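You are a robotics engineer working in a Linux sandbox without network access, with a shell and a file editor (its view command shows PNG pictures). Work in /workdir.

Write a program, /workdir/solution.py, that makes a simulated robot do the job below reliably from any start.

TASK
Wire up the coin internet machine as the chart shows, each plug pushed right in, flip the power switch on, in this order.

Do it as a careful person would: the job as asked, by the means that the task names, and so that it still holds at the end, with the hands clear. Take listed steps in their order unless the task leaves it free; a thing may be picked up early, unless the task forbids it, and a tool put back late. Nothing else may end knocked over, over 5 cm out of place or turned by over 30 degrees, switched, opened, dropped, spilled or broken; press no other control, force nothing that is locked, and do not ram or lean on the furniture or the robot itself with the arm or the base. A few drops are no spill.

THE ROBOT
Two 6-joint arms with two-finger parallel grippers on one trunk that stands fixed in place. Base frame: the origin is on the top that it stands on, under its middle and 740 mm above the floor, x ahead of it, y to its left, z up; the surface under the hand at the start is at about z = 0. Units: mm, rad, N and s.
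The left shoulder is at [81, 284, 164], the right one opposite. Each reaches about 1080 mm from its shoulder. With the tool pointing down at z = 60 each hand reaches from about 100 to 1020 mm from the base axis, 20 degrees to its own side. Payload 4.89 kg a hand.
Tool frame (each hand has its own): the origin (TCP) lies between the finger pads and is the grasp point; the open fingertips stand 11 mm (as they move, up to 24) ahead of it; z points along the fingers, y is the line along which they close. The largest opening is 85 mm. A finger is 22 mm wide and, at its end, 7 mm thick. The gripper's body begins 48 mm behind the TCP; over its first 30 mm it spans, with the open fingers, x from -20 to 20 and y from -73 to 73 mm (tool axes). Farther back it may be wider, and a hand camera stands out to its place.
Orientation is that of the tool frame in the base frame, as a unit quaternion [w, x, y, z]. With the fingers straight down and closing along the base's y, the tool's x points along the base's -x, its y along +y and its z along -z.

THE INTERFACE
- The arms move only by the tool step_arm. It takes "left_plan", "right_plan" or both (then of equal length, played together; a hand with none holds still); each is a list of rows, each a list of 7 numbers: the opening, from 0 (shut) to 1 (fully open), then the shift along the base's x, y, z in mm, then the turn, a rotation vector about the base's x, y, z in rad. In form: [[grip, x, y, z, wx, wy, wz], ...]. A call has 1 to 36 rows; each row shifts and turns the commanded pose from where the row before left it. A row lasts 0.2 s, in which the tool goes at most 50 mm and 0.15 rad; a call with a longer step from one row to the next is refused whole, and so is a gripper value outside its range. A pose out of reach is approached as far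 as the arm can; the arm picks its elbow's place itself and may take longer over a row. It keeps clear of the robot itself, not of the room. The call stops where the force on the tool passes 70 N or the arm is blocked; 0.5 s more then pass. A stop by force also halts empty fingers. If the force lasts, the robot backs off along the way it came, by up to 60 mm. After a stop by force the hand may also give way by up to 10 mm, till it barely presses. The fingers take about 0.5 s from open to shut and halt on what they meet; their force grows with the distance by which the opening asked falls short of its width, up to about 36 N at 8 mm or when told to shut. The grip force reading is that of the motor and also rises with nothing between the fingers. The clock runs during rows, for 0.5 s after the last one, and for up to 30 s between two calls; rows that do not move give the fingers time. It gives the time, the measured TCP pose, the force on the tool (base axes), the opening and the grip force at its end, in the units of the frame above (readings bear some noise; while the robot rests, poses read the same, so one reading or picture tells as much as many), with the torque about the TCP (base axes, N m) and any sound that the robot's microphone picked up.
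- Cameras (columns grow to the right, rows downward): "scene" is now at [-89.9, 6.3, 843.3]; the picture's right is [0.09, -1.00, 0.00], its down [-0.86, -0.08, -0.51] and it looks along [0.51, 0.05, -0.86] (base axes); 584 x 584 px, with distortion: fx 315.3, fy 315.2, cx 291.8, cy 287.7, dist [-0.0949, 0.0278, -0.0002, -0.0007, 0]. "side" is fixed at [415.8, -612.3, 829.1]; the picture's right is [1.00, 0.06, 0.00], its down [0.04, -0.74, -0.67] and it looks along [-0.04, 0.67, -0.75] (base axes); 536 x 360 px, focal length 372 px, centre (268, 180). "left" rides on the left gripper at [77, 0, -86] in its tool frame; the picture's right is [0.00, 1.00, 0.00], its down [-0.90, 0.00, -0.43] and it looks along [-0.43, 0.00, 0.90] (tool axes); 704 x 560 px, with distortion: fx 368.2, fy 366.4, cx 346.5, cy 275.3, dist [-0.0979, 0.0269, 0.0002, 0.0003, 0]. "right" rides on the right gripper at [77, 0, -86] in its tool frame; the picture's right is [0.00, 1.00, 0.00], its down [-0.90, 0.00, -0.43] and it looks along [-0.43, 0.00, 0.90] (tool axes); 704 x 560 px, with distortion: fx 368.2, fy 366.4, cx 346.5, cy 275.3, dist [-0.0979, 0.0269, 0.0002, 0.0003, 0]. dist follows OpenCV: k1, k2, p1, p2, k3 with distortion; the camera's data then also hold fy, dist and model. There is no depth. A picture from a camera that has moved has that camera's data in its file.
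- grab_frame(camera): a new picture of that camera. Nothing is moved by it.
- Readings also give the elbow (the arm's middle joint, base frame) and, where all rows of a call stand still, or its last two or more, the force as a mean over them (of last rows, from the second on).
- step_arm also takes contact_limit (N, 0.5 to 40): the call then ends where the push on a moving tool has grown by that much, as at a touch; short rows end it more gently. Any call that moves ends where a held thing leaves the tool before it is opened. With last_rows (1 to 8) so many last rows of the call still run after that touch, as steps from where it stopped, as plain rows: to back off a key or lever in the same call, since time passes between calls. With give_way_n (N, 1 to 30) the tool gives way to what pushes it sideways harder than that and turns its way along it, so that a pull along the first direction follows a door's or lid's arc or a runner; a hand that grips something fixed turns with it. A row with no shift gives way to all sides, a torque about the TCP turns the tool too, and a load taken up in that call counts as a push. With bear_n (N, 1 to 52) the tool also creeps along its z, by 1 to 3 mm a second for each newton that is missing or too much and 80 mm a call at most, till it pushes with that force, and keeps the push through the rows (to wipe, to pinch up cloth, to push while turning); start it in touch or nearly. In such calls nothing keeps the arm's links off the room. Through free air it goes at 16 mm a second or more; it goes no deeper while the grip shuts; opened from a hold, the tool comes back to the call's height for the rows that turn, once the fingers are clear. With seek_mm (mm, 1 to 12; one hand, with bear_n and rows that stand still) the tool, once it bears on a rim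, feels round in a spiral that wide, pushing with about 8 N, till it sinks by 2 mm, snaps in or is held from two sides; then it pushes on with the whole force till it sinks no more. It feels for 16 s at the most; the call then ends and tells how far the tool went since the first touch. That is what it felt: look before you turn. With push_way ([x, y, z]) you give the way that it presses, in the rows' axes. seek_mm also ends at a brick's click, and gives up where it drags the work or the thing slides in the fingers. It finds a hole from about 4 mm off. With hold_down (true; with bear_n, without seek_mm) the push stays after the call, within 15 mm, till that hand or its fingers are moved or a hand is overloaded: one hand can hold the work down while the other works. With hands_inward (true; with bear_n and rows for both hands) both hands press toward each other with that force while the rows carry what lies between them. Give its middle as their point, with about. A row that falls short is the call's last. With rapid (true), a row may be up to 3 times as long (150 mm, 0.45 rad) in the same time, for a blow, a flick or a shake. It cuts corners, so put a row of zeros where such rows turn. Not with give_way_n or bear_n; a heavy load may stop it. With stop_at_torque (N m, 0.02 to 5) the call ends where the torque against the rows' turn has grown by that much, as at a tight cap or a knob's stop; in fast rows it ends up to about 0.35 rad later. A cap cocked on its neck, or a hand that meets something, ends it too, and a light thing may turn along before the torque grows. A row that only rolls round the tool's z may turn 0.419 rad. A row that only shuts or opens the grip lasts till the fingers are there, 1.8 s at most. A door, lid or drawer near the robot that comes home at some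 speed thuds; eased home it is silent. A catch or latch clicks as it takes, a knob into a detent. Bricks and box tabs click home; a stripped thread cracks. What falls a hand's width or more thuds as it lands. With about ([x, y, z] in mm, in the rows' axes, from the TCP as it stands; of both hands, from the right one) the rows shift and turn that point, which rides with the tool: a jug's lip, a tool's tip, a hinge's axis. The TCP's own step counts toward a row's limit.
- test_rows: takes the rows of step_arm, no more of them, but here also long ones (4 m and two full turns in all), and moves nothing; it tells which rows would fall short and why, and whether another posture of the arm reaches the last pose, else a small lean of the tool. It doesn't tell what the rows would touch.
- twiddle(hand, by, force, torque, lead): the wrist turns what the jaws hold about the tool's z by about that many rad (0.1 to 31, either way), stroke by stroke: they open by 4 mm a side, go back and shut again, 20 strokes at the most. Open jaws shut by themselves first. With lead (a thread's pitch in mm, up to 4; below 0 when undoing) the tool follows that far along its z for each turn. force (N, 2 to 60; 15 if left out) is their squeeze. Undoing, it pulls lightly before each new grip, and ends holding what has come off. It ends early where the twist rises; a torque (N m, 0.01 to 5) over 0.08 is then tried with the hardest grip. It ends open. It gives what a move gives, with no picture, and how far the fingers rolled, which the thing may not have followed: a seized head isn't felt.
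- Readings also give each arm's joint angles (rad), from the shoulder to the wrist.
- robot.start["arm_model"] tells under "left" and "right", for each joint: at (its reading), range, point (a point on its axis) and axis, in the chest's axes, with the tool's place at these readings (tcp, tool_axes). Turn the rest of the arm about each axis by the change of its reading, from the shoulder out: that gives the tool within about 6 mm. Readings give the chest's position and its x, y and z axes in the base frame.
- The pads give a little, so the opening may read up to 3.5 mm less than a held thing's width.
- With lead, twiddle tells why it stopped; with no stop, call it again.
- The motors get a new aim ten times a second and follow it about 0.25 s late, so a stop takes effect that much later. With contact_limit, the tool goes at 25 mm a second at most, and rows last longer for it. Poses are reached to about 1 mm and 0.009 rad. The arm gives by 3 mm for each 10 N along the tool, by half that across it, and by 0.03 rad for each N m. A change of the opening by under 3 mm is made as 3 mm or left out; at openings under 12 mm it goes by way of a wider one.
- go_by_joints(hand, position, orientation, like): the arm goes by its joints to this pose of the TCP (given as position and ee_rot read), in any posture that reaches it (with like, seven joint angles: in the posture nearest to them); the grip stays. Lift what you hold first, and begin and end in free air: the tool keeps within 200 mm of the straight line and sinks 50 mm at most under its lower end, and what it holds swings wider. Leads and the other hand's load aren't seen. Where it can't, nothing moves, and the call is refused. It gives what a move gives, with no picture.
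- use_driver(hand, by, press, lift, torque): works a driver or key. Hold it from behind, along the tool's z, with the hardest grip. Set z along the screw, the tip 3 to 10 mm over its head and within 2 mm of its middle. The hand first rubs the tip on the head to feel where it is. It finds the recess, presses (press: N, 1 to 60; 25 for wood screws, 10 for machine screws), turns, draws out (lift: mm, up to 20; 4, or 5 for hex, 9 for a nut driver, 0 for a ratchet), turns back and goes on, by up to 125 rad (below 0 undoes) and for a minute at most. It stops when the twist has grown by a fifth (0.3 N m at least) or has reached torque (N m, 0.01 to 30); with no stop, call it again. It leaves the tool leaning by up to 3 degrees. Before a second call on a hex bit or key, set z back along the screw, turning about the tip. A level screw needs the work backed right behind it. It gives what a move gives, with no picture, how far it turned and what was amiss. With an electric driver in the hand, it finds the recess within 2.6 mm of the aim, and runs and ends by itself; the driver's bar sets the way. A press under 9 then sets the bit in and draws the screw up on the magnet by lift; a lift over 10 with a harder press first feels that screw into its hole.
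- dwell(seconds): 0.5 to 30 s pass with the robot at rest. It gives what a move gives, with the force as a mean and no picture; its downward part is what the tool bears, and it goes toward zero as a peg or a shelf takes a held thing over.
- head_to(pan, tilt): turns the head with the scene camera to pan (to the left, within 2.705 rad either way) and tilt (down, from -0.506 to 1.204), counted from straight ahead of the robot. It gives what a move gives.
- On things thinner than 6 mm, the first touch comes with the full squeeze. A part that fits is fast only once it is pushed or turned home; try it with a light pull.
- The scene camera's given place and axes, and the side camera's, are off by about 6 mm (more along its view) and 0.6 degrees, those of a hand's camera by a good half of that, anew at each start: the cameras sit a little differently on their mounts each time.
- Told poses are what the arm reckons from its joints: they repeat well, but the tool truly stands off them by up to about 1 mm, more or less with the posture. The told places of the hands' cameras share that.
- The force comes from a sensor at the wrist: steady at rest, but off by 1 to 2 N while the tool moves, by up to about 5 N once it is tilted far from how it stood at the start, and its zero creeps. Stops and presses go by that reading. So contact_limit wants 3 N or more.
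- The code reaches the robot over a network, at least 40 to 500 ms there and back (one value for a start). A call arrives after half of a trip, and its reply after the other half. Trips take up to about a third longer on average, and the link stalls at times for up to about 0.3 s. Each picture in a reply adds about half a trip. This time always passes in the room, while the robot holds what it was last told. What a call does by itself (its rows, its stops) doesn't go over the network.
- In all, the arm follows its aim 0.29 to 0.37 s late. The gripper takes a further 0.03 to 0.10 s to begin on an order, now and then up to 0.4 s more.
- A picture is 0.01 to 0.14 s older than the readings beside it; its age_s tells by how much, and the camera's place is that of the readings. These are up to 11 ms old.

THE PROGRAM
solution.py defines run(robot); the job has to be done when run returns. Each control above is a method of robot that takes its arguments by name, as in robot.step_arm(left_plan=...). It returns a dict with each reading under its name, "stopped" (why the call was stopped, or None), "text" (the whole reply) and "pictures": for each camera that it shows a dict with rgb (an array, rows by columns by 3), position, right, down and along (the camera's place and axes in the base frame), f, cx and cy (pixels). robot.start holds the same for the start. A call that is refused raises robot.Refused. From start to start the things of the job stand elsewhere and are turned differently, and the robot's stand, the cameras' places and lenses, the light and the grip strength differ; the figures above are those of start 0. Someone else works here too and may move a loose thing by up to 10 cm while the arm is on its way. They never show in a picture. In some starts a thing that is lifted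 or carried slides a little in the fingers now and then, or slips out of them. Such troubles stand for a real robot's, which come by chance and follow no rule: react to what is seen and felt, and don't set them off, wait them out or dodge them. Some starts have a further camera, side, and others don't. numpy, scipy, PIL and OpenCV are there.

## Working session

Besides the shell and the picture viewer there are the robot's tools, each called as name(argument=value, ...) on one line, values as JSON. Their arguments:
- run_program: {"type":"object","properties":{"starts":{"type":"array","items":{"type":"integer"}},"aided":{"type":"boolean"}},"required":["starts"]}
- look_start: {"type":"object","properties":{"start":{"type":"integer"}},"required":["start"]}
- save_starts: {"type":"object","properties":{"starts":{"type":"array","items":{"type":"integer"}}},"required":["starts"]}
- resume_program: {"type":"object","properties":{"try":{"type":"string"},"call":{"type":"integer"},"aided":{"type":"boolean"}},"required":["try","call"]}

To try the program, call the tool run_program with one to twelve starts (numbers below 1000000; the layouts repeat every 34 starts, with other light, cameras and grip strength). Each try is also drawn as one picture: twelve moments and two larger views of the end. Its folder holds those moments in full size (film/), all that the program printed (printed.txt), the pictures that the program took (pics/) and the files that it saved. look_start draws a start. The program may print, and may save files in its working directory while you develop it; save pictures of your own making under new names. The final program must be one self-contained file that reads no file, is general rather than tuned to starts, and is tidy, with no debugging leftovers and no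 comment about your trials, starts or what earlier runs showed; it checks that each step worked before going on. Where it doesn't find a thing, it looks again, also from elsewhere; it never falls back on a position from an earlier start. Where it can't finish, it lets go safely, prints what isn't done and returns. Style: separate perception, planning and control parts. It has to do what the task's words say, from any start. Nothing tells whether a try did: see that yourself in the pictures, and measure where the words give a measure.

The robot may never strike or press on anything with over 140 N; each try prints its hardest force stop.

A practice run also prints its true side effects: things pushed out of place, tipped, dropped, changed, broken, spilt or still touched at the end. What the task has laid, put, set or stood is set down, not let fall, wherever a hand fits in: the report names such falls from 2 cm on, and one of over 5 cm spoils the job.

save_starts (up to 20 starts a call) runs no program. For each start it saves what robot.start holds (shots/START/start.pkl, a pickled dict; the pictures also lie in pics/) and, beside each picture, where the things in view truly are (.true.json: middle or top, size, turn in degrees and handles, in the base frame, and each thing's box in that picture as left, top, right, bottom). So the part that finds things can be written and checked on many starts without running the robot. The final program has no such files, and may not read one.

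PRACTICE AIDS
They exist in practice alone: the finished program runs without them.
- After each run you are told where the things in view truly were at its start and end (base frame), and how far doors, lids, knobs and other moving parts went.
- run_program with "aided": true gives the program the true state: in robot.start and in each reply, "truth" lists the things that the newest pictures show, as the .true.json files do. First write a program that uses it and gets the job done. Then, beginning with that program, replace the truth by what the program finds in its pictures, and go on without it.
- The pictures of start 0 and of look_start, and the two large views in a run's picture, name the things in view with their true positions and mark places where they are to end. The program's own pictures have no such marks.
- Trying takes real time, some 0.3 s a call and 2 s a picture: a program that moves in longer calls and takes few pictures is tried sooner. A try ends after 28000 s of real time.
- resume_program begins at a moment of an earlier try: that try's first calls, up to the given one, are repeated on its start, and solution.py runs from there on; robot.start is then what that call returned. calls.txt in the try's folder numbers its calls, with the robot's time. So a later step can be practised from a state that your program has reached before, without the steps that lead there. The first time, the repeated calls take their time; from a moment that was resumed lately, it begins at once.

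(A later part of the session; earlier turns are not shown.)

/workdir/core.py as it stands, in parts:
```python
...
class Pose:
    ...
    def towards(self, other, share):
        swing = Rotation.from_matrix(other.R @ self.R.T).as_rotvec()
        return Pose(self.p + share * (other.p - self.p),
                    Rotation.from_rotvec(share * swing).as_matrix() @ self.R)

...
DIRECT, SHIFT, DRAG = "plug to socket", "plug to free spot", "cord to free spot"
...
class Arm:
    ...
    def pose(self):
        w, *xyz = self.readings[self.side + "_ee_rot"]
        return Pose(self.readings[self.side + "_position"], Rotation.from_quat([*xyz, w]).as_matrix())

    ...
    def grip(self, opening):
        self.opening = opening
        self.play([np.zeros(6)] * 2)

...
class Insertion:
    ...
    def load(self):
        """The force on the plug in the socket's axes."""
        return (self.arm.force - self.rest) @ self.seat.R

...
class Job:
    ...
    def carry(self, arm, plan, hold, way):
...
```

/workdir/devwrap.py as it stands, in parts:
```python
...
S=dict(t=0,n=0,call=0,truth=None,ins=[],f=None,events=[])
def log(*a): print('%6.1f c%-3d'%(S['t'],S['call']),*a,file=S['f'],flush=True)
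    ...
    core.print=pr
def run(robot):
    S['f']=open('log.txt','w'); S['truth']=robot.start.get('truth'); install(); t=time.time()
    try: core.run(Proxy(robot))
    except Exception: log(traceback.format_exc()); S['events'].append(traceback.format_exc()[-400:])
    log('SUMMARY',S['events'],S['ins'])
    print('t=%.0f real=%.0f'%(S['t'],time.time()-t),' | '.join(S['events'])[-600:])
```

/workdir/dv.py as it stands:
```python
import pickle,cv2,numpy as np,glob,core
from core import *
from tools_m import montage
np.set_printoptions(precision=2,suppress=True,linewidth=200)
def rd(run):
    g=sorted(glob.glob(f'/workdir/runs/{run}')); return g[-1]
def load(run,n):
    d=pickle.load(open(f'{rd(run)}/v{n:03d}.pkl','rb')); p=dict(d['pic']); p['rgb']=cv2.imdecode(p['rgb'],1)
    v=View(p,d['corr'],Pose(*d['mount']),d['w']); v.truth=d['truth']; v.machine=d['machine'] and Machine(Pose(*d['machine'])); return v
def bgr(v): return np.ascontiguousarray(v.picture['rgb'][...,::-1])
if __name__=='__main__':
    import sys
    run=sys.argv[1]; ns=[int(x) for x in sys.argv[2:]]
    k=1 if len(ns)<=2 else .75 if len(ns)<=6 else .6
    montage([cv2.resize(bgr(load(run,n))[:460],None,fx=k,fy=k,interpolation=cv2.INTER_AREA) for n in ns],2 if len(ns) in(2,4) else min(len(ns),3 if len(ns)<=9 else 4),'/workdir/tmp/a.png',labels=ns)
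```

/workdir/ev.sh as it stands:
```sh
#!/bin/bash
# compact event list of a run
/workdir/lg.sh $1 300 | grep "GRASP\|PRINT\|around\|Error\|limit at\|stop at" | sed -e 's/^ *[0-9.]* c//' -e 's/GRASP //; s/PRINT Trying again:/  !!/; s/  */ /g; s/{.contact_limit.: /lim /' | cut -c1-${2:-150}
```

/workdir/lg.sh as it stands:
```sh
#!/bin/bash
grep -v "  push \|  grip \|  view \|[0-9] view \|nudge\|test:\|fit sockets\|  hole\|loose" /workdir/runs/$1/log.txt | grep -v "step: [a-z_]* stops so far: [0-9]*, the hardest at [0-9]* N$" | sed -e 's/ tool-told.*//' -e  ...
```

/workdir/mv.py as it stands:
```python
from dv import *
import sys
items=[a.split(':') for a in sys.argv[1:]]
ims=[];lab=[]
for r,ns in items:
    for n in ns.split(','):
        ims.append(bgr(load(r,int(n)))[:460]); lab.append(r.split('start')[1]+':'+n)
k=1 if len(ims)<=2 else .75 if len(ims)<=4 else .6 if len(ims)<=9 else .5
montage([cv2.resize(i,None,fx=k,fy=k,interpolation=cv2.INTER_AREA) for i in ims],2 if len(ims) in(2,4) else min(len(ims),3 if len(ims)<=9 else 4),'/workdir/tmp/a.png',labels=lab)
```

run_program(starts=[83,94,101,86,74,79,81,87,69,71,73,76], aided=true)

```text
start 83: the program ran to its end; ended at 696 s after 471 calls; force stops 0; side effects: none; picture: runs/023_start83/film.png
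truly, at the start (base frame, mm): grey lead middle [281.0, 414.0, 3.0]; grey plug middle [391.0, 444.0, 7.0], turned -110.0 degrees; grey plug middle [347.0, 322.0, 7.0], turned -110.0 degrees; red lead middle [168.0, 182.0, 3.0]; red plug middle [259.0, 254.0, 7.0], turned -89.0 degrees; red plug middle [262.0, 114.0, 7.0], turned -89.0 degrees; yellow lead middle [138.0, -33.0, 4.0]; yellow plug middle [264.0, 63.0, 7.0], turned -102.0 degrees; yellow plug middle [216.0, -173.0, 7.0], turned -102.0 degrees; green lead middle [153.0, -141.0, 3.0]; green plug middle [283.0, -100.0, 7.0], turned -117.0 degrees; green plug middle [197.0, -270.0, 7.0], turned -117.0 degrees; power switch middle [413.0, -57.0, 100.0], turned to -25.0 degrees (shut -25.0, open 25.0); wiring chart middle [624.0, 63.0, 163.0], turned -91.0 degrees
truly, at the end (base frame, mm): grey lead middle [273.0, 244.0, 27.0]; grey plug middle [366.0, 290.0, 40.0], turned -90.0 degrees; grey plug middle [366.0, 190.0, 40.0], turned -90.0 degrees; red lead middle [274.0, 65.0, 23.0]; red plug middle [364.0, 135.0, 40.0], turned -90.0 degrees; red plug middle [364.0, -10.0, 40.0], turned -90.0 degrees; yellow lead middle [275.0, -65.0, 16.0]; yellow plug middle [365.0, 80.0, 40.0], turned -90.0 degrees; yellow plug middle [365.0, -210.0, 40.0], turned -91.0 degrees; green lead middle [282.0, -188.0, 18.0]; green plug middle [363.0, -65.0, 39.0], turned -90.0 degrees; green plug middle [364.0, -320.0, 40.0], turned -90.0 degrees; power switch middle [413.0, -73.0, 100.0], turned to 25.0 degrees (shut -25.0, open 25.0)
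truly, parts that move: power switch turns from -25 (shut) to 25 (open) degrees: -25 at the start, -25 to 25 on the way, 25 at the end
t=696 real=781 drag-grey | drag-grey | drag-red | drag-gree | The machine is wired up and switched on.

start 94: the program ran to its end; ended at 640 s after 495 calls; force stops 0; side effects: none; picture: runs/023_start94/film.png
truly, at the start (base frame, mm): grey lead middle [254.0, 454.0, 3.0]; grey plug middle [368.0, 464.0, 7.0], turned -120.0 degrees; grey plug middle [302.0, 351.0, 7.0], turned -120.0 degrees; red lead middle [208.0, 87.0, 4.0]; red plug middle [300.0, 159.0, 7.0], turned -89.0 degrees; red plug middle [299.0, 19.0, 7.0], turned -88.0 degrees; yellow lead middle [214.0, -1.0, 3.0]; yellow plug middle [331.0, 107.0, 7.0], turned -96.0 degrees; yellow plug middle [305.0, -132.0, 7.0], turned -96.0 degrees; green lead middle [233.0, -380.0, 3.0]; green plug middle [333.0, -288.0, 7.0], turned -92.0 degrees; green plug middle [328.0, -478.0, 7.0], turned -92.0 degrees; power switch middle [413.0, -57.0, 100.0], turned to -25.0 degrees (shut -25.0, open 25.0); wiring chart middle [623.0, 72.0, 163.0], turned -89.0 degrees
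truly, at the end (base frame, mm): grey lead middle [274.0, 239.0, 23.0]; grey plug middle [366.0, 290.0, 40.0], turned -90.0 degrees; grey plug middle [366.0, 190.0, 40.0], turned -90.0 degrees; red lead middle [274.0, 62.0, 25.0]; red plug middle [364.0, 135.0, 40.0], turned -90.0 degrees; red plug middle [364.0, -10.0, 40.0], turned -90.0 degrees; yellow lead middle [276.0, -65.0, 15.0]; yellow plug middle [365.0, 80.0, 40.0], turned -90.0 degrees; yellow plug middle [365.0, -210.0, 40.0], turned -90.0 degrees; green lead middle [280.0, -192.0, 23.0]; green plug middle [364.0, -65.0, 40.0], turned -90.0 degrees; green plug middle [364.0, -320.0, 40.0], turned -90.0 degrees; power switch middle [413.0, -73.0, 100.0], turned to 24.9 degrees (shut -25.0, open 25.0)
truly, parts that move: power switch turns from -25 (shut) to 25 (open) degrees: -25 at the start, -25 to 24.9 on the way, 24.9 at the end
t=640 real=692 aside-shift-red | shift-grey | drag-grey | aside-shift-yell | The machine is wired up and switched on.

start 101: the program ran to its end; ended at 923 s after 743 calls; force stops 0; side effects: none; picture: runs/023_start101/film.png
truly, at the start (base frame, mm): grey lead middle [107.0, 239.0, 4.0]; grey plug middle [213.0, 292.0, 7.0], turned -95.0 degrees; grey plug middle [185.0, 155.0, 7.0], turned -103.0 degrees; red lead middle [149.0, 132.0, 3.0]; red plug middle [240.0, 204.0, 7.0], turned -89.0 degrees; red plug middle [243.0, 64.0, 7.0], turned -89.0 degrees; yellow lead middle [136.0, -66.0, 3.0]; yellow plug middle [271.0, 17.0, 7.0], turned -107.0 degrees; yellow plug middle [200.0, -212.0, 7.0], turned -107.0 degrees; green lead middle [191.0, -252.0, 3.0]; green plug middle [317.0, -200.0, 7.0], turned -112.0 degrees; green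 plug middle [247.0, -377.0, 7.0], turned -112.0 degrees; power switch middle [413.0, -107.0, 100.0], turned to -25.0 degrees (shut -25.0, open 25.0); wiring chart middle [617.0, -37.0, 163.0], turned -89.0 degrees
truly, at the end (base frame, mm): grey lead middle [274.0, 185.0, 20.0]; grey plug middle [366.0, 240.0, 40.0], turned -90.0 degrees; grey plug middle [365.0, 140.0, 40.0], turned -90.0 degrees; red lead middle [276.0, 18.0, 20.0]; red plug middle [364.0, 85.0, 40.0], turned -90.0 degrees; red plug middle [363.0, -60.0, 40.0], turned -91.0 degrees; yellow lead middle [274.0, -114.0, 20.0]; yellow plug middle [365.0, 30.0, 40.0], turned -90.0 degrees; yellow plug middle [365.0, -260.0, 40.0], turned -91.0 degrees; green lead middle [282.0, -240.0, 21.0]; green plug middle [364.0, -115.0, 40.0], turned -90.0 degrees; green plug middle [364.0, -370.0, 40.0], turned -90.0 degrees; power switch middle [413.0, -123.0, 100.0], turned to 24.9 degrees (shut -25.0, open 25.0)
truly, parts that move: power switch turns from -25 (shut) to 25 (open) degrees: -25 at the start, -25 to 24.9 on the way, 24.9 at the end
t=923 real=1048 drag-grey | shift-grey | drag-red | drag-red | shift-red | drag-yell | shift-yell | drag-gree | drag-gree | shift-gree | shift-gree | The machine is wired up and switched on.

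start 86: the program ran to its end; ended at 819 s after 496 calls; force stops 0; side effects: none; picture: runs/023_start86/film.png
truly, at the start (base frame, mm): grey lead middle [302.0, 416.0, 3.0]; grey plug middle [388.0, 490.0, 7.0], turned -84.0 degrees; grey plug middle [401.0, 360.0, 7.0], turned -84.0 degrees; red lead middle [209.0, 107.0, 3.0]; red plug middle [321.0, 136.0, 7.0], turned -113.0 degrees; red plug middle [267.0, 7.0, 7.0], turned -113.0 degrees; yellow lead middle [242.0, -3.0, 3.0]; yellow plug middle [376.0, 81.0, 7.0], turned -107.0 degrees; yellow plug middle [306.0, -148.0, 7.0], turned -107.0 degrees; green lead middle [197.0, -249.0, 3.0]; green plug middle [327.0, -207.0, 7.0], turned -116.0 degrees; green plug middle [242.0, -377.0, 7.0], turned -116.0 degrees; power switch middle [463.0, -57.0, 100.0], turned to -25.0 degrees (shut -25.0, open 25.0); wiring chart middle [667.0, 20.0, 163.0], turned -90.0 degrees
truly, at the end (base frame, mm): grey lead middle [324.0, 240.0, 23.0]; grey plug middle [416.0, 290.0, 40.0], turned -90.0 degrees; grey plug middle [416.0, 190.0, 40.0], turned -90.0 degrees; red lead middle [325.0, 62.0, 20.0]; red plug middle [414.0, 135.0, 40.0], turned -90.0 degrees; red plug middle [413.0, -10.0, 40.0], turned -90.0 degrees; yellow lead middle [324.0, -64.0, 20.0]; yellow plug middle [415.0, 80.0, 40.0], turned -90.0 degrees; yellow plug middle [415.0, -210.0, 40.0], turned -90.0 degrees; green lead middle [329.0, -192.0, 25.0]; green plug middle [414.0, -65.0, 40.0], turned -90.0 degrees; green plug middle [414.0, -320.0, 40.0], turned -90.0 degrees; power switch middle [463.0, -73.0, 100.0], turned to 24.9 degrees (shut -25.0, open 25.0)
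truly, parts that move: power switch turns from -25 (shut) to 25 (open) degrees: -25 at the start, -25 to 24.9 on the way, 24.9 at the end
t=819 real=821 drag-grey | aside-shift-gree | drag-yell | drag-yell | drag-gree | The machine is wired up and switched on.

start 74: the program ran to its end; ended at 620 s after 519 calls; force stops 0; side effects: none; picture: runs/023_start74/film.png
truly, at the start (base frame, mm): grey lead middle [224.0, 311.0, 4.0]; grey plug middle [258.0, 420.0, 7.0], turned -52.0 degrees; grey plug middle [338.0, 317.0, 7.0], turned -52.0 degrees; red lead middle [267.0, 249.0, 3.0]; red plug middle [382.0, 257.0, 7.0], turned -123.0 degrees; red plug middle [306.0, 140.0, 7.0], turned -123.0 degrees; yellow lead middle [211.0, -59.0, 3.0]; yellow plug middle [286.0, 80.0, 7.0], turned -77.0 degrees; yellow plug middle [338.0, -154.0, 7.0], turned -77.0 degrees; green lead middle [204.0, -372.0, 3.0]; green plug middle [269.0, -252.0, 7.0], turned -73.0 degrees; green plug middle [326.0, -433.0, 7.0], turned -73.0 degrees; power switch middle [463.0, -57.0, 100.0], turned to -25.0 degrees (shut -25.0, open 25.0); wiring chart middle [674.0, 4.0, 163.0], turned -92.0 degrees
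truly, at the end (base frame, mm): grey lead middle [327.0, 226.0, 20.0]; grey plug middle [416.0, 290.0, 40.0], turned -90.0 degrees; grey plug middle [416.0, 190.0, 40.0], turned -90.0 degrees; red lead middle [325.0, 62.0, 20.0]; red plug middle [414.0, 135.0, 40.0], turned -90.0 degrees; red plug middle [414.0, -10.0, 40.0], turned -90.0 degrees; yellow lead middle [324.0, -64.0, 19.0]; yellow plug middle [415.0, 80.0, 40.0], turned -90.0 degrees; yellow plug middle [415.0, -210.0, 40.0], turned -90.0 degrees; green lead middle [329.0, -192.0, 25.0]; green plug middle [414.0, -65.0, 40.0], turned -89.0 degrees; green plug middle [414.0, -320.0, 40.0], turned -90.0 degrees; power switch middle [463.0, -73.0, 100.0], turned to 24.9 degrees (shut -25.0, open 25.0)
truly, parts that move: power switch turns from -25 (shut) to 25 (open) degrees: -25 at the start, -25 to 24.9 on the way, 24.9 at the end
t=620 real=709 aside-shift-red | aside-shift-red | drag-grey | drag-yell | The machine is wired up and switched on.

start 79: the program ran to its end; ended at 765 s after 539 calls; force stops 0; side effects: none; picture: runs/023_start79/film.png
truly, at the start (base frame, mm): grey lead middle [210.0, 313.0, 4.0]; grey plug middle [322.0, 333.0, 7.0], turned -115.0 degrees; grey plug middle [267.0, 215.0, 7.0], turned -114.0 degrees; red lead middle [239.0, 235.0, 3.0]; red plug middle [348.0, 274.0, 7.0], turned -108.0 degrees; red plug middle [306.0, 141.0, 7.0], turned -108.0 degrees; yellow lead middle [242.0, 17.0, 3.0]; yellow plug middle [379.0, 96.0, 7.0], turned -109.0 degrees; yellow plug middle [302.0, -131.0, 7.0], turned -109.0 degrees; green lead middle [210.0, -356.0, 3.0]; green plug middle [297.0, -251.0, 7.0], turned -84.0 degrees; green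 plug middle [318.0, -439.0, 7.0], turned -84.0 degrees; power switch middle [463.0, -57.0, 100.0], turned to -25.0 degrees (shut -25.0, open 25.0); wiring chart middle [665.0, 15.0, 163.0], turned -89.0 degrees
truly, at the end (base frame, mm): grey lead middle [324.0, 240.0, 23.0]; grey plug middle [416.0, 290.0, 40.0], turned -90.0 degrees; grey plug middle [416.0, 190.0, 40.0], turned -90.0 degrees; red lead middle [324.0, 62.0, 24.0]; red plug middle [414.0, 135.0, 40.0], turned -90.0 degrees; red plug middle [413.0, -10.0, 39.0], turned -90.0 degrees; yellow lead middle [326.0, -65.0, 16.0]; yellow plug middle [415.0, 80.0, 40.0], turned -90.0 degrees; yellow plug middle [415.0, -210.0, 40.0], turned -90.0 degrees; green lead middle [330.0, -193.0, 24.0]; green plug middle [414.0, -65.0, 40.0], turned -89.0 degrees; green plug middle [414.0, -320.0, 40.0], turned -90.0 degrees; power switch middle [463.0, -73.0, 100.0], turned to 25.0 degrees (shut -25.0, open 25.0)
truly, parts that move: power switch turns from -25 (shut) to 25 (open) degrees: -25 at the start, -25 to 25 on the way, 25 at the end
t=765 real=818 aside-shift-red | aside-shift-red | shift-grey | shift-grey | aside-shift-yell | drag-red | The machine is wired up and switched on.

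start 81: the program ran to its end; ended at 725 s after 406 calls; force stops 0; side effects: none; picture: runs/023_start81/film.png
truly, at the start (base frame, mm): grey lead middle [215.0, 270.0, 3.0]; grey plug middle [317.0, 319.0, 7.0], turned -99.0 degrees; grey plug middle [296.0, 191.0, 7.0], turned -99.0 degrees; red lead middle [227.0, 165.0, 4.0]; red plug middle [290.0, 262.0, 7.0], turned -70.0 degrees; red plug middle [337.0, 130.0, 7.0], turned -70.0 degrees; yellow lead middle [222.0, -10.0, 3.0]; yellow plug middle [371.0, 43.0, 7.0], turned -120.0 degrees; yellow plug middle [253.0, -166.0, 7.0], turned -120.0 degrees; green lead middle [236.0, -218.0, 3.0]; green plug middle [352.0, -147.0, 7.0], turned -103.0 degrees; green plug middle [310.0, -332.0, 7.0], turned -103.0 degrees; power switch middle [463.0, -57.0, 100.0], turned to -25.0 degrees (shut -25.0, open 25.0); wiring chart middle [669.0, 31.0, 163.0], turned -87.0 degrees
truly, at the end (base frame, mm): grey lead middle [324.0, 240.0, 23.0]; grey plug middle [416.0, 290.0, 40.0], turned -90.0 degrees; grey plug middle [416.0, 190.0, 40.0], turned -90.0 degrees; red lead middle [324.0, 63.0, 24.0]; red plug middle [414.0, 135.0, 40.0], turned -90.0 degrees; red plug middle [414.0, -10.0, 40.0], turned -90.0 degrees; yellow lead middle [326.0, -65.0, 16.0]; yellow plug middle [415.0, 80.0, 40.0], turned -90.0 degrees; yellow plug middle [415.0, -210.0, 40.0], turned -90.0 degrees; green lead middle [331.0, -192.0, 21.0]; green plug middle [414.0, -65.0, 40.0], turned -90.0 degrees; green plug middle [414.0, -320.0, 40.0], turned -90.0 degrees; power switch middle [463.0, -73.0, 100.0], turned to 24.9 degrees (shut -25.0, open 25.0)
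truly, parts that move: power switch turns from -25 (shut) to 25 (open) degrees: -25 at the start, -25 to 24.9 on the way, 24.9 at the end
t=724 real=725 shift-grey | The machine is wired up and switched on.

start 87: the program ran to its end; ended at 746 s after 480 calls; force stops 0; side effects: none; picture: runs/023_start87/film.png
truly, at the start (base frame, mm): grey lead middle [314.0, 433.0, 3.0]; grey plug middle [428.0, 442.0, 7.0], turned -120.0 degrees; grey plug middle [362.0, 330.0, 7.0], turned -120.0 degrees; red lead middle [220.0, 198.0, 3.0]; red plug middle [329.0, 234.0, 7.0], turned -109.0 degrees; red plug middle [284.0, 101.0, 7.0], turned -109.0 degrees; yellow lead middle [182.0, 26.0, 4.0]; yellow plug middle [261.0, 163.0, 7.0], turned -79.0 degrees; yellow plug middle [308.0, -75.0, 7.0], turned -80.0 degrees; green lead middle [244.0, -335.0, 3.0]; green plug middle [316.0, -219.0, 7.0], turned -76.0 degrees; green plug middle [361.0, -404.0, 7.0], turned -76.0 degrees; power switch middle [463.0, -57.0, 100.0], turned to -25.0 degrees (shut -25.0, open 25.0); wiring chart middle [678.0, 27.0, 163.0], turned -89.0 degrees
truly, at the end (base frame, mm): grey lead middle [324.0, 239.0, 23.0]; grey plug middle [416.0, 290.0, 40.0], turned -90.0 degrees; grey plug middle [416.0, 190.0, 40.0], turned -90.0 degrees; red lead middle [325.0, 62.0, 21.0]; red plug middle [414.0, 135.0, 40.0], turned -90.0 degrees; red plug middle [414.0, -10.0, 40.0], turned -90.0 degrees; yellow lead middle [323.0, -64.0, 21.0]; yellow plug middle [415.0, 80.0, 40.0], turned -90.0 degrees; yellow plug middle [415.0, -210.0, 40.0], turned -90.0 degrees; green lead middle [330.0, -192.0, 22.0]; green plug middle [414.0, -65.0, 40.0], turned -90.0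 degrees; green plug middle [414.0, -320.0, 40.0], turned -90.0 degrees; power switch middle [463.0, -73.0, 100.0], turned to 24.9 degrees (shut -25.0, open 25.0)
truly, parts that move: power switch turns from -25 (shut) to 25 (open) degrees: -25 at the start, -25 to 24.9 on the way, 24.9 at the end
t=746 real=795 aside-shift-red | aside-shift-red | drag-grey | aside-shift-gree | the yellow plug has slid in the fingers. | The machine is wired up and switched on.

start 69: the program ran to its end; ended at 637 s after 482 calls; force stops 0; side effects: none; picture: runs/023_start69/film.png
truly, at the start (base frame, mm): grey lead middle [201.0, 304.0, 3.0]; grey plug middle [286.0, 379.0, 7.0], turned -83.0 degrees; grey plug middle [301.0, 250.0, 7.0], turned -83.0 degrees; red lead middle [254.0, -5.0, 3.0]; red plug middle [325.0, 86.0, 7.0], turned -75.0 degrees; red plug middle [360.0, -50.0, 7.0], turned -75.0 degrees; yellow lead middle [224.0, 6.0, 3.0]; yellow plug middle [313.0, 137.0, 7.0], turned -83.0 degrees; yellow plug middle [342.0, -101.0, 7.0], turned -83.0 degrees; green lead middle [226.0, -347.0, 3.0]; green plug middle [349.0, -288.0, 7.0], turned -108.0 degrees; green plug middle [289.0, -468.0, 7.0], turned -108.0 degrees; power switch middle [463.0, -107.0, 100.0], turned to -25.0 degrees (shut -25.0, open 25.0); wiring chart middle [667.0, -30.0, 163.0], turned -90.0 degrees
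truly, at the end (base frame, mm): grey lead middle [324.0, 190.0, 23.0]; grey plug middle [416.0, 240.0, 40.0], turned -90.0 degrees; grey plug middle [416.0, 140.0, 40.0], turned -90.0 degrees; red lead middle [325.0, 13.0, 20.0]; red plug middle [414.0, 85.0, 40.0], turned -90.0 degrees; red plug middle [414.0, -60.0, 40.0], turned -90.0 degrees; yellow lead middle [323.0, -115.0, 20.0]; yellow plug middle [415.0, 30.0, 40.0], turned -90.0 degrees; yellow plug middle [415.0, -260.0, 40.0], turned -90.0 degrees; green lead middle [330.0, -242.0, 22.0]; green plug middle [414.0, -115.0, 40.0], turned -90.0 degrees; green plug middle [414.0, -370.0, 40.0], turned -90.0 degrees; power switch middle [463.0, -123.0, 100.0], turned to 25.0 degrees (shut -25.0, open 25.0)
truly, parts that move: power switch turns from -25 (shut) to 25 (open) degrees: -25 at the start, -25 to 25 on the way, 25 at the end
t=637 real=707 shift-grey | aside-shift-gree | drag-yell | shift-gree | The machine is wired up and switched on.

start 71: the program ran to its end; ended at 670 s after 438 calls; force stops 0; side effects: none; picture: runs/023_start71/film.png
truly, at the start (base frame, mm): grey lead middle [281.0, 266.0, 3.0]; grey plug middle [384.0, 315.0, 7.0], turned -99.0 degrees; grey plug middle [363.0, 186.0, 7.0], turned -99.0 degrees; red lead middle [264.0, -6.0, 3.0]; red plug middle [350.0, 65.0, 7.0], turned -86.0 degrees; red plug middle [361.0, -75.0, 7.0], turned -86.0 degrees; yellow lead middle [168.0, -88.0, 3.0]; yellow plug middle [253.0, 46.0, 7.0], turned -81.0 degrees; yellow plug middle [289.0, -191.0, 7.0], turned -81.0 degrees; green lead middle [223.0, -325.0, 3.0]; green plug middle [319.0, -229.0, 7.0], turned -89.0 degrees; green plug middle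 [321.0, -419.0, 7.0], turned -89.0 degrees; power switch middle [463.0, -157.0, 100.0], turned to -25.0 degrees (shut -25.0, open 25.0); wiring chart middle [665.0, -88.0, 163.0], turned -89.0 degrees
truly, at the end (base frame, mm): grey lead middle [324.0, 140.0, 23.0]; grey plug middle [416.0, 190.0, 40.0], turned -90.0 degrees; grey plug middle [416.0, 90.0, 40.0], turned -90.0 degrees; red lead middle [326.0, -32.0, 19.0]; red plug middle [414.0, 35.0, 40.0], turned -90.0 degrees; red plug middle [414.0, -110.0, 40.0], turned -90.0 degrees; yellow lead middle [324.0, -165.0, 18.0]; yellow plug middle [415.0, -20.0, 40.0], turned -89.0 degrees; yellow plug middle [415.0, -310.0, 40.0], turned -91.0 degrees; green lead middle [331.0, -292.0, 24.0]; green plug middle [414.0, -165.0, 40.0], turned -90.0 degrees; green plug middle [414.0, -420.0, 40.0], turned -90.0 degrees; power switch middle [463.0, -173.0, 100.0], turned to 24.9 degrees (shut -25.0, open 25.0)
truly, parts that move: power switch turns from -25 (shut) to 25 (open) degrees: -25 at the start, -25 to 24.9 on the way, 24.9 at the end
t=670 real=709 aside-shift-red | drag-gree | shift-gree | The machine is wired up and switched on.

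start 73: the program ran to its end; ended at 655 s after 448 calls; force stops 0; side effects: none; picture: runs/023_start73/film.png
truly, at the start (base frame, mm): grey lead middle [217.0, 389.0, 3.0]; grey plug middle [305.0, 462.0, 7.0], turned -86.0 degrees; grey plug middle [315.0, 332.0, 7.0], turned -86.0 degrees; red lead middle [230.0, 98.0, 4.0]; red plug middle [332.0, 153.0, 7.0], turned -99.0 degrees; red plug middle [311.0, 14.0, 7.0], turned -99.0 degrees; yellow lead middle [250.0, -74.0, 3.0]; yellow plug middle [338.0, 58.0, 7.0], turned -82.0 degrees; yellow plug middle [369.0, -180.0, 7.0], turned -83.0 degrees; green lead middle [258.0, -318.0, 3.0]; green plug middle [356.0, -223.0, 7.0], turned -90.0 degrees; green plug middle [356.0, -413.0, 7.0], turned -90.0 degrees; power switch middle [463.0, -57.0, 100.0], turned to -25.0 degrees (shut -25.0, open 25.0); wiring chart middle [665.0, 80.0, 163.0], turned -91.0 degrees
truly, at the end (base frame, mm): grey lead middle [324.0, 240.0, 23.0]; grey plug middle [416.0, 290.0, 40.0], turned -90.0 degrees; grey plug middle [416.0, 190.0, 40.0], turned -90.0 degrees; red lead middle [324.0, 63.0, 24.0]; red plug middle [414.0, 135.0, 40.0], turned -90.0 degrees; red plug middle [414.0, -10.0, 40.0], turned -90.0 degrees; yellow lead middle [325.0, -68.0, 16.0]; yellow plug middle [415.0, 80.0, 40.0], turned -90.0 degrees; yellow plug middle [415.0, -210.0, 40.0], turned -90.0 degrees; green lead middle [330.0, -192.0, 24.0]; green plug middle [413.0, -65.0, 40.0], turned -90.0 degrees; green plug middle [414.0, -320.0, 40.0], turned -90.0 degrees; power switch middle [463.0, -73.0, 100.0], turned to 24.9 degrees (shut -25.0, open 25.0)
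truly, parts that move: power switch turns from -25 (shut) to 25 (open) degrees: -25 at the start, -25 to 24.9 on the way, 24.9 at the end
t=655 real=668 aside-shift-red | shift-grey | aside-shift-gree | The machine is wired up and switched on.

start 76: the program ran to its end; ended at 764 s after 477 calls; force stops 0; side effects: none; picture: runs/023_start76/film.png
truly, at the start (base frame, mm): grey lead middle [281.0, 323.0, 3.0]; grey plug middle [346.0, 411.0, 7.0], turned -68.0 degrees; grey plug middle [394.0, 291.0, 7.0], turned -68.0 degrees; red lead middle [244.0, 168.0, 3.0]; red plug middle [316.0, 259.0, 7.0], turned -76.0 degrees; red plug middle [351.0, 123.0, 7.0], turned -76.0 degrees; yellow lead middle [260.0, -71.0, 3.0]; yellow plug middle [353.0, 57.0, 7.0], turned -85.0 degrees; yellow plug middle [373.0, -182.0, 7.0], turned -85.0 degrees; green lead middle [241.0, -368.0, 3.0]; green plug middle [323.0, -259.0, 7.0], turned -81.0 degrees; green plug middle [352.0, -447.0, 7.0], turned -81.0 degrees; power switch middle [463.0, -57.0, 100.0], turned to -25.0 degrees (shut -25.0, open 25.0); wiring chart middle [669.0, 76.0, 163.0], turned -88.0 degrees
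truly, at the end (base frame, mm): grey lead middle [323.0, 247.0, 23.0]; grey plug middle [416.0, 290.0, 40.0], turned -90.0 degrees; grey plug middle [416.0, 190.0, 40.0], turned -90.0 degrees; red lead middle [324.0, 62.0, 25.0]; red plug middle [414.0, 135.0, 40.0], turned -90.0 degrees; red plug middle [413.0, -10.0, 41.0], turned -90.0 degrees; yellow lead middle [326.0, -65.0, 16.0]; yellow plug middle [415.0, 80.0, 40.0], turned -90.0 degrees; yellow plug middle [415.0, -210.0, 40.0], turned -90.0 degrees; green lead middle [330.0, -192.0, 24.0]; green plug middle [414.0, -65.0, 40.0], turned -90.0 degrees; green plug middle [414.0, -320.0, 40.0], turned -90.0 degrees; power switch middle [463.0, -73.0, 100.0], turned to 24.9 degrees (shut -25.0, open 25.0)
truly, parts that move: power switch turns from -25 (shut) to 25 (open) degrees: -25 at the start, -25 to 24.9 on the way, 24.9 at the end
t=764 real=757 aside-shift-red | aside-shift-red | something else is between the fingers. | aside-shift-red | the fingers meet something beside the plug. | shift-grey | The machine is wired up and switched on.
```

```bash
cd /workdir; grep -n -B12 -A8 "has slid" runs/023_start87/log.txt | cut -c1-170; ./ev.sh 023_start76 | head -22; grep -h "held fit" runs/02[23]*/log.txt | sed 's/.*held fit //; s/\[/ /g; s/\]/ /g' | awk '{x=$3+$9; z=$11; if (x>2.2||x<-2.2||z>1.6||z<-1.6) print}'
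```

```text
205- 434.1 c280 view 50 left [347.3 -61.6 265.3] w 27.8 tool-told [-0.   0.1  0.8]
206- 434.1 c280   around v48 yellow timer NET z 7.0 pitch 0  course 31 TRUE d[ 1.5 -0.7  0. ] h-1 tilt90 z[0.0, 14.0]
207- 434.1 c281 GRASP v48 yellow [296.  79.] -24 -> timer NET  left plug to socket l15 s-2 g5.2 o22  cost 1.4 h42  
208- 437.5 c283 view 51 left [278.2  87.   96. ] w 21.5 tool-told [-0.1  0.7 -0.2]
209- 444.5 c286     grip 19.5 w 18.9 F [-0.2 -0.4  0. ]
210- 445.8 c287     grip 16.0 w 15.9 F [-0.3 -0.1 -0.3]
211- 447.1 c288     grip 13.0 w 15.9 F [-0.1 -0.4 -0.2]
212- 448.6 c289     grip 0.0 w 15.9 F [-0.3 -0.2  0. ]
213- 448.6 c289   took w 15.9 in tool [-1.3 -0.  26.6] F [-0.3 -0.2  0. ] z 32.3
214- 455.0 c291 view 52 left [381.8  79.4  64.8] w 15.9 tool-told [-0.1  0.1 -0.1]
215- 455.0 c291   held fit yellow d [7.9 1.1 0. ] q0.89 TRUE d[-2.2 -1.6  0.7] h-1 tilt89 z[32.0, 47.0]
216- 464.1 c294     grip 23.0 w 22.9 F [-0.4 -0.3 -0.2]
217: 467.7 c295 PRINT Trying again: the yellow plug has slid in the fingers.
218- 470.0 c298 view 53 left [417.5  96.7 265.4] w 27.8 tool-told [0.1 0.  0.7]
219- 470.0 c298   loose yell [364.  77.] -11 ; yell [305. -75.] 12 ; gree [ 348. -157.] 30 ; gree [ 362. -404.] 13
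220- 473.2 c301 view 54 left [346.9 236.  265.5] w 27.8 tool-told [0.2 0.  0.9]
221- 476.3 c304 view 55 left [347.7 -42.8 265.2] w 27.8 tool-told [-0.1  0.1  0.6]
222- 476.3 c304   around v53 yellow timer NET z 7.0 pitch 0  course 31 TRUE d[-1.1 -0.2  1. ] h-0 tilt88 z[-1.0, 16.0]
223- 476.3 c305 GRASP v53 yellow [364.  77.] -11 -> timer NET  left plug to socket l15 s-2 g1.8 o28  cost 4.5 h42  
224- 479.7 c307 view 56 left [344.5  81.   94.7] w 27.8 tool-told [-0.2  0.3 -0.1]
225- 487.0 c310     grip 19.5 w 19.6 F [-0.2 -0.3 -0.2]
--
357- 720.7 c463 switch False
358- 726.9 c466     nudge [459.3 -34.2 118.1] [ 0.  -0.3  0.1]
359- 728.4 c467     nudge [459.2 -36.  118.8] [-2.4  7.6  2.2]
360- 729.9 c468     nudge [459.8 -39.4 119.4] [-1.2  7.3  4. ]
361- 731.3 c469     nudge [459.4 -43.6 118.9] [-0.1  2.6  1.5]
362- 732.8 c470    step: left_ heard: click
363- 732.8 c470     nudge [458.8 -48.8 118.8] [-0.1 -0.1 -0.2]
364- 734.3 c471     nudge [458.9 -51.7 118.6] [ 0.1  0.  -0.3]
365- 735.8 c472     nudge [459.1 -55.7 118.2] [ 0.1 -0.1 -0.5]
366- 739.8 c476 view 79 left [423.7 -65.1 202.6] w 28.1 tool-told [-0.  -0.1  0.1]
367- 739.8 c476 switch True
368- 746.1 c480 PRINT The machine is wired up and switched on.
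369: 746.1 c480 SUMMARY ['aside-shift-red', 'aside-shift-red', 'drag-grey', 'aside-shift-gree', 'the yellow plug has slid in the fingers.', 'The machine is wired up and s
40 around v10 red supply 5 V z 7.0 pitch 0 course 31 TRUE d[-0.1 0.9 0. ] h-0 tilt90 z[0.0, 14.0]
41 v10 red [351. 122.] 14 -> supply 5 V ASIDE left SHIFT l0 s0 g1.8 o28 cost 6.8 h27 spot [316. 9.] -30
61 around v14 red timer POWER z 7.0 pitch 0 course 31 TRUE d[0.2 1. 0. ] h-0 tilt90 z[0.0, 14.0]
62 v14 red [316. 258.] 15 -> timer POWER ASIDE left SHIFT l0 s0 g1.8 o28 cost 6.6 h23 spot [340. 138.] -30
70 !! something else is between the fingers.
79 around v18 red timer POWER z 7.0 pitch 0 course 31 TRUE d[-0.2 1.8 0. ] h-1 tilt90 z[0.0, 14.0]
80 v18 red [318. 254.] 23 -> timer POWER ASIDE left SHIFT l0 s0 g5.2 o28 cost 11.9 h21 spot [340. 138.] -30
100 around v22 grey timer COIN z 7.0 pitch 0 course 31 TRUE d[0.6 2.1 0. ] h1 tilt90 z[0.0, 14.0]
101 v22 grey [392. 288.] 23 -> timer COIN left DIRECT l15 s-2 g1.8 o28 cost 0.0 h42 
138 around v27 grey coin PULSE z 7.0 pitch 0 course 29 TRUE d[1.9 1.5 0. ] h0 tilt90 z[0.0, 14.0]
139 v27 grey [345. 405.] 45 -> coin PULSE left DIRECT l10 s-2 g1.8 o28 cost 1.6 h42 
145 !! the fingers meet something beside the plug.
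154 around v31 grey coin PULSE z 7.0 pitch 0 course 31 TRUE d[1.6 0.8 0. ] h-1 tilt90 z[0.0, 14.0]
161 v31 grey [345. 406.] 46 -> coin PULSE left SHIFT l0 s0 g1.8 o28 cost 6.2 h14 spot [348. 301.] 0
181 around v35 grey coin PULSE z 7.0 pitch 0 course 31 TRUE d[-0.4 1.5 0. ] h-1 tilt90 z[0.0, 14.0]
182 v35 grey [350. 300.] 5 -> coin PULSE left DIRECT l10 s-2 g1.8 o28 cost 0.5 h42 
222 around v41 red timer POWER z 7.0 pitch 0 course 31 TRUE d[-0.9 0.7 0. ] h-0 tilt90 z[0.0, 14.0]
223 v41 red [341. 138.] -30 -> timer POWER left DIRECT l15 s-2 g1.8 o28 cost 0.0 h42 
260 around v46 red supply 5 V z 7.0 pitch 0 course 31 TRUE d[-0.9 0.5 1. ] h-0 tilt88 z[0.0, 15.0]
261 v46 red [316. 10.] -23 -> supply 5 V right DIRECT l15 s-2 g1.8 o28 cost 0.0 h42 
301 around v52 yellow timer NET z 7.0 pitch 0 course 29 TRUE d[-0.4 1.4 0. ] h0 tilt90 z[0.0, 14.0]
302 v52 yellow [352. 55.] 5 -> timer NET left DIRECT l15 s-2 g1.8 o28 cost 0.0 h42 
yellow d  -0.8  0.8  0.   q0.91 TRUE d -1.6  0.2  0.7  h-0 tilt90 z 33.0, 48.0 
yellow d   5.8 -0.4  0.   q0.90 TRUE d -1.7  1.   0.3  h-0 tilt90 z 33.0, 47.0 
red d   0.4  0.2 -0.   q0.92 TRUE d 2.1 0.9 0.1  h0 tilt89 z 33.0, 47.0 
green d   1.2 -0.4  0.   q0.89 TRUE d -2.1  0.3  1.7  h1 tilt86 z 32.0, 49.0 
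green d  -0.2 -0.3  0.   q0.88 TRUE d -2.1  0.6  0.2  h0 tilt90 z 33.0, 47.0 
yellow d  7.9 1.1 0.   q0.89 TRUE d -2.2 -1.6  0.7  h-1 tilt89 z 32.0, 47.0 
```

View /workdir/runs/023_start76/film.png

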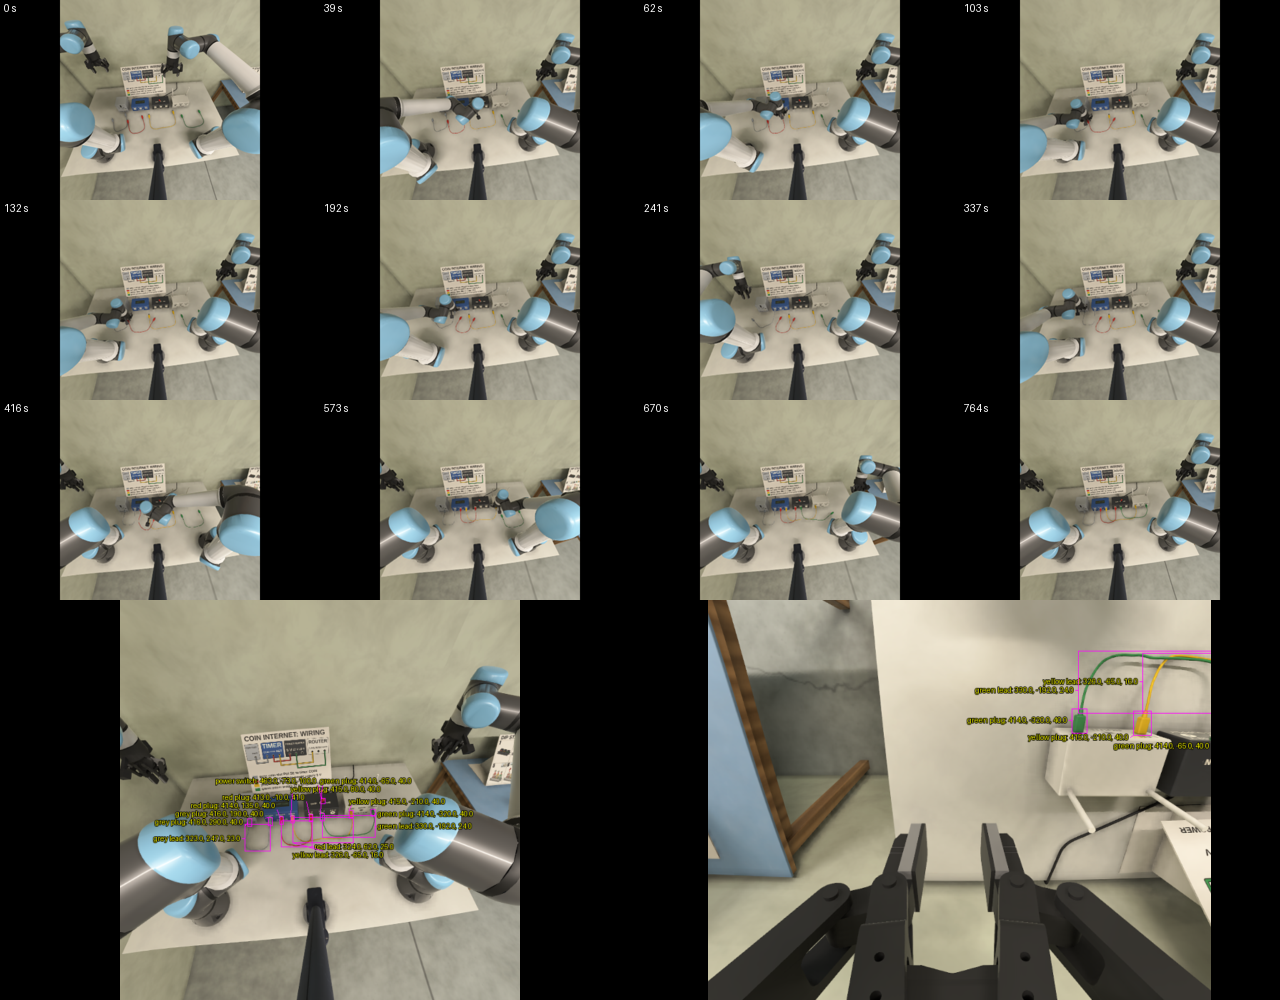

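```bash
cd /workdir; grep -n -B6 -A1 "Trying again" runs/023_start76/log.txt | cut -c1-220; python mv.py 023_start76:17,30; ls runs/023_start76 | head -3
```

```text
38-  93.8 c61    around v14 red timer POWER z 7.0 pitch 0  course 31 TRUE d[0.2 1.  0. ] h-0 tilt90 z[0.0, 14.0]
39-  93.8 c62  GRASP v14 red [316. 258.] 15 -> timer POWER ASIDE left plug to free spot l0 s0 g1.8 o28  cost 6.6 h23  spot [340. 138.] -30
40-  97.2 c64  view 17 left [316.4 258.   96. ] w 28.1 tool-told [-0.4 -0.3 -0.2]
41- 104.7 c67      grip 19.5 w 20.0 F [0.1 0.5 0.4]
42- 106.1 c68      grip 16.0 w 17.9 F [0.  0.7 0.2]
43- 107.7 c69      grip 23.0 w 23.1 F [-0.2  0.3 -0.3]
44: 111.6 c70  PRINT Trying again: something else is between the fingers.
45- 114.1 c73  view 18 left [416.5 277.7 265.3] w 28.1 tool-told [-0.2 -0.1  0.7]
--
94- 222.7 c138 view 29 left [346.2 288.5 264.7] w 28.1 tool-told [ 1.1 -0.6  0.5]
95- 222.7 c138   around v27 grey coin PULSE z 7.0 pitch 0  course 29 TRUE d[1.9 1.5 0. ] h0 tilt90 z[0.0, 14.0]
96- 222.7 c139 GRASP v27 grey [345. 405.] 45 -> coin PULSE  left plug to socket l10 s-2 g1.8 o28  cost 1.6 h42  
97- 226.8 c141 view 30 left [335.8 395.1  95.7] w 28.1 tool-told [-0.1 -1.2 -0.3]
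98- 232.7 c143    step: left_ left hand out of reach, approached as far as the arm can: row 6 (row 6: the arm would meet the robot's body; short by 4.0 mm and 0.0 rad)
99- 234.2 c144     grip 23.0 w 22.9 F [-1.1  0.4  1.3]
100: 237.9 c145 PRINT Trying again: the fingers meet something beside the plug.
101- 241.0 c148 view 31 left [428.1 379.8 264.9] w 28.1 tool-told [ 0.1 -0.1  0.5]
calls.txt
film
film.png
```

View /workdir/tmp/a.png

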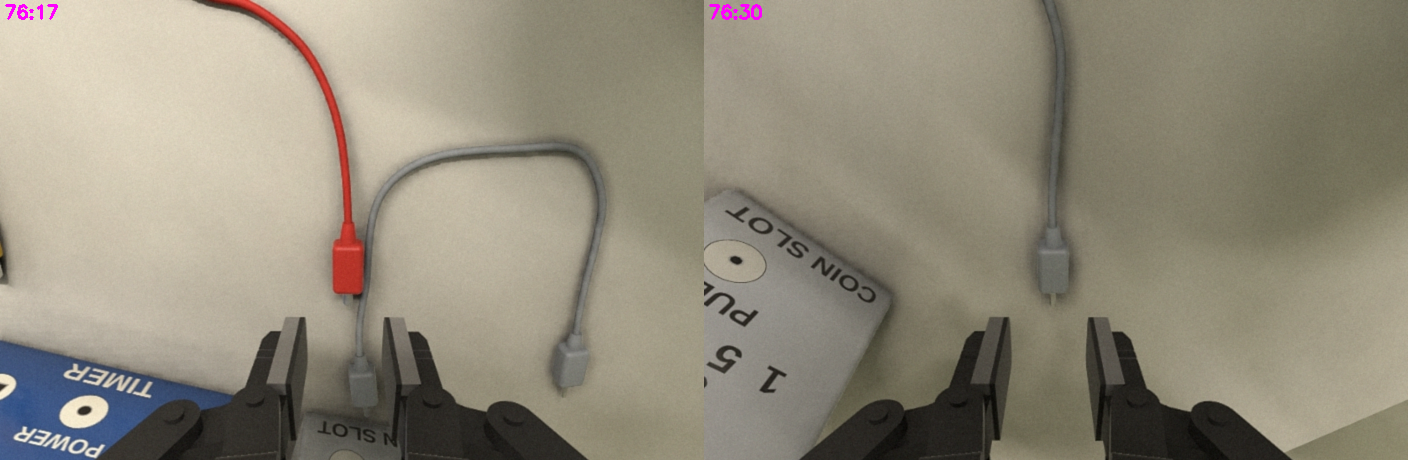

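```bash
cd /workdir; python - <<'E'
s=open('devwrap.py').read()
s=s.replace("def run(robot):\n","""def faults(spec):
    '''dev only: let a carried plug fall at a random place of its way'''
    import random
    rnd=random.Random(int(time.time()*1000)); carry=Job.carry; count=Counter()
    def faulty(j,arm,plan,hold,way):
        if plan.grasp.kind==DRAG or rnd.random()>spec['p'] or count['n']>=spec['most']: return carry(j,arm,plan,hold,way)
        count['n']+=1
        follow=arm.follow
        def cut(poses,stride=45.,touch=None):
            del arm.follow
            u=rnd.uniform(2.3,len(poses)-1); k=int(u); at=poses[k].towards(poses[min(k+1,len(poses)-1)],u-k)
            follow(poses[:k+1]+[at],stride,touch)
            arm.grip(24.0); arm.grip(0.0); log('FAULT drop at',arm.pose.p,'w',arm.width); S['events'].append('DROP')
            return False
        arm.follow=cut
        return carry(j,arm,plan,hold,way)
    Job.carry=faulty
def run(robot):
    import os,json
    if os.path.exists('/workdir/fault.json'): faults(json.load(open('/workdir/fault.json')))
""")
open('devwrap.py','w').write(s)
E
echo '{"p":0.45,"most":6}' > fault.json
```

```text
(no output)
```

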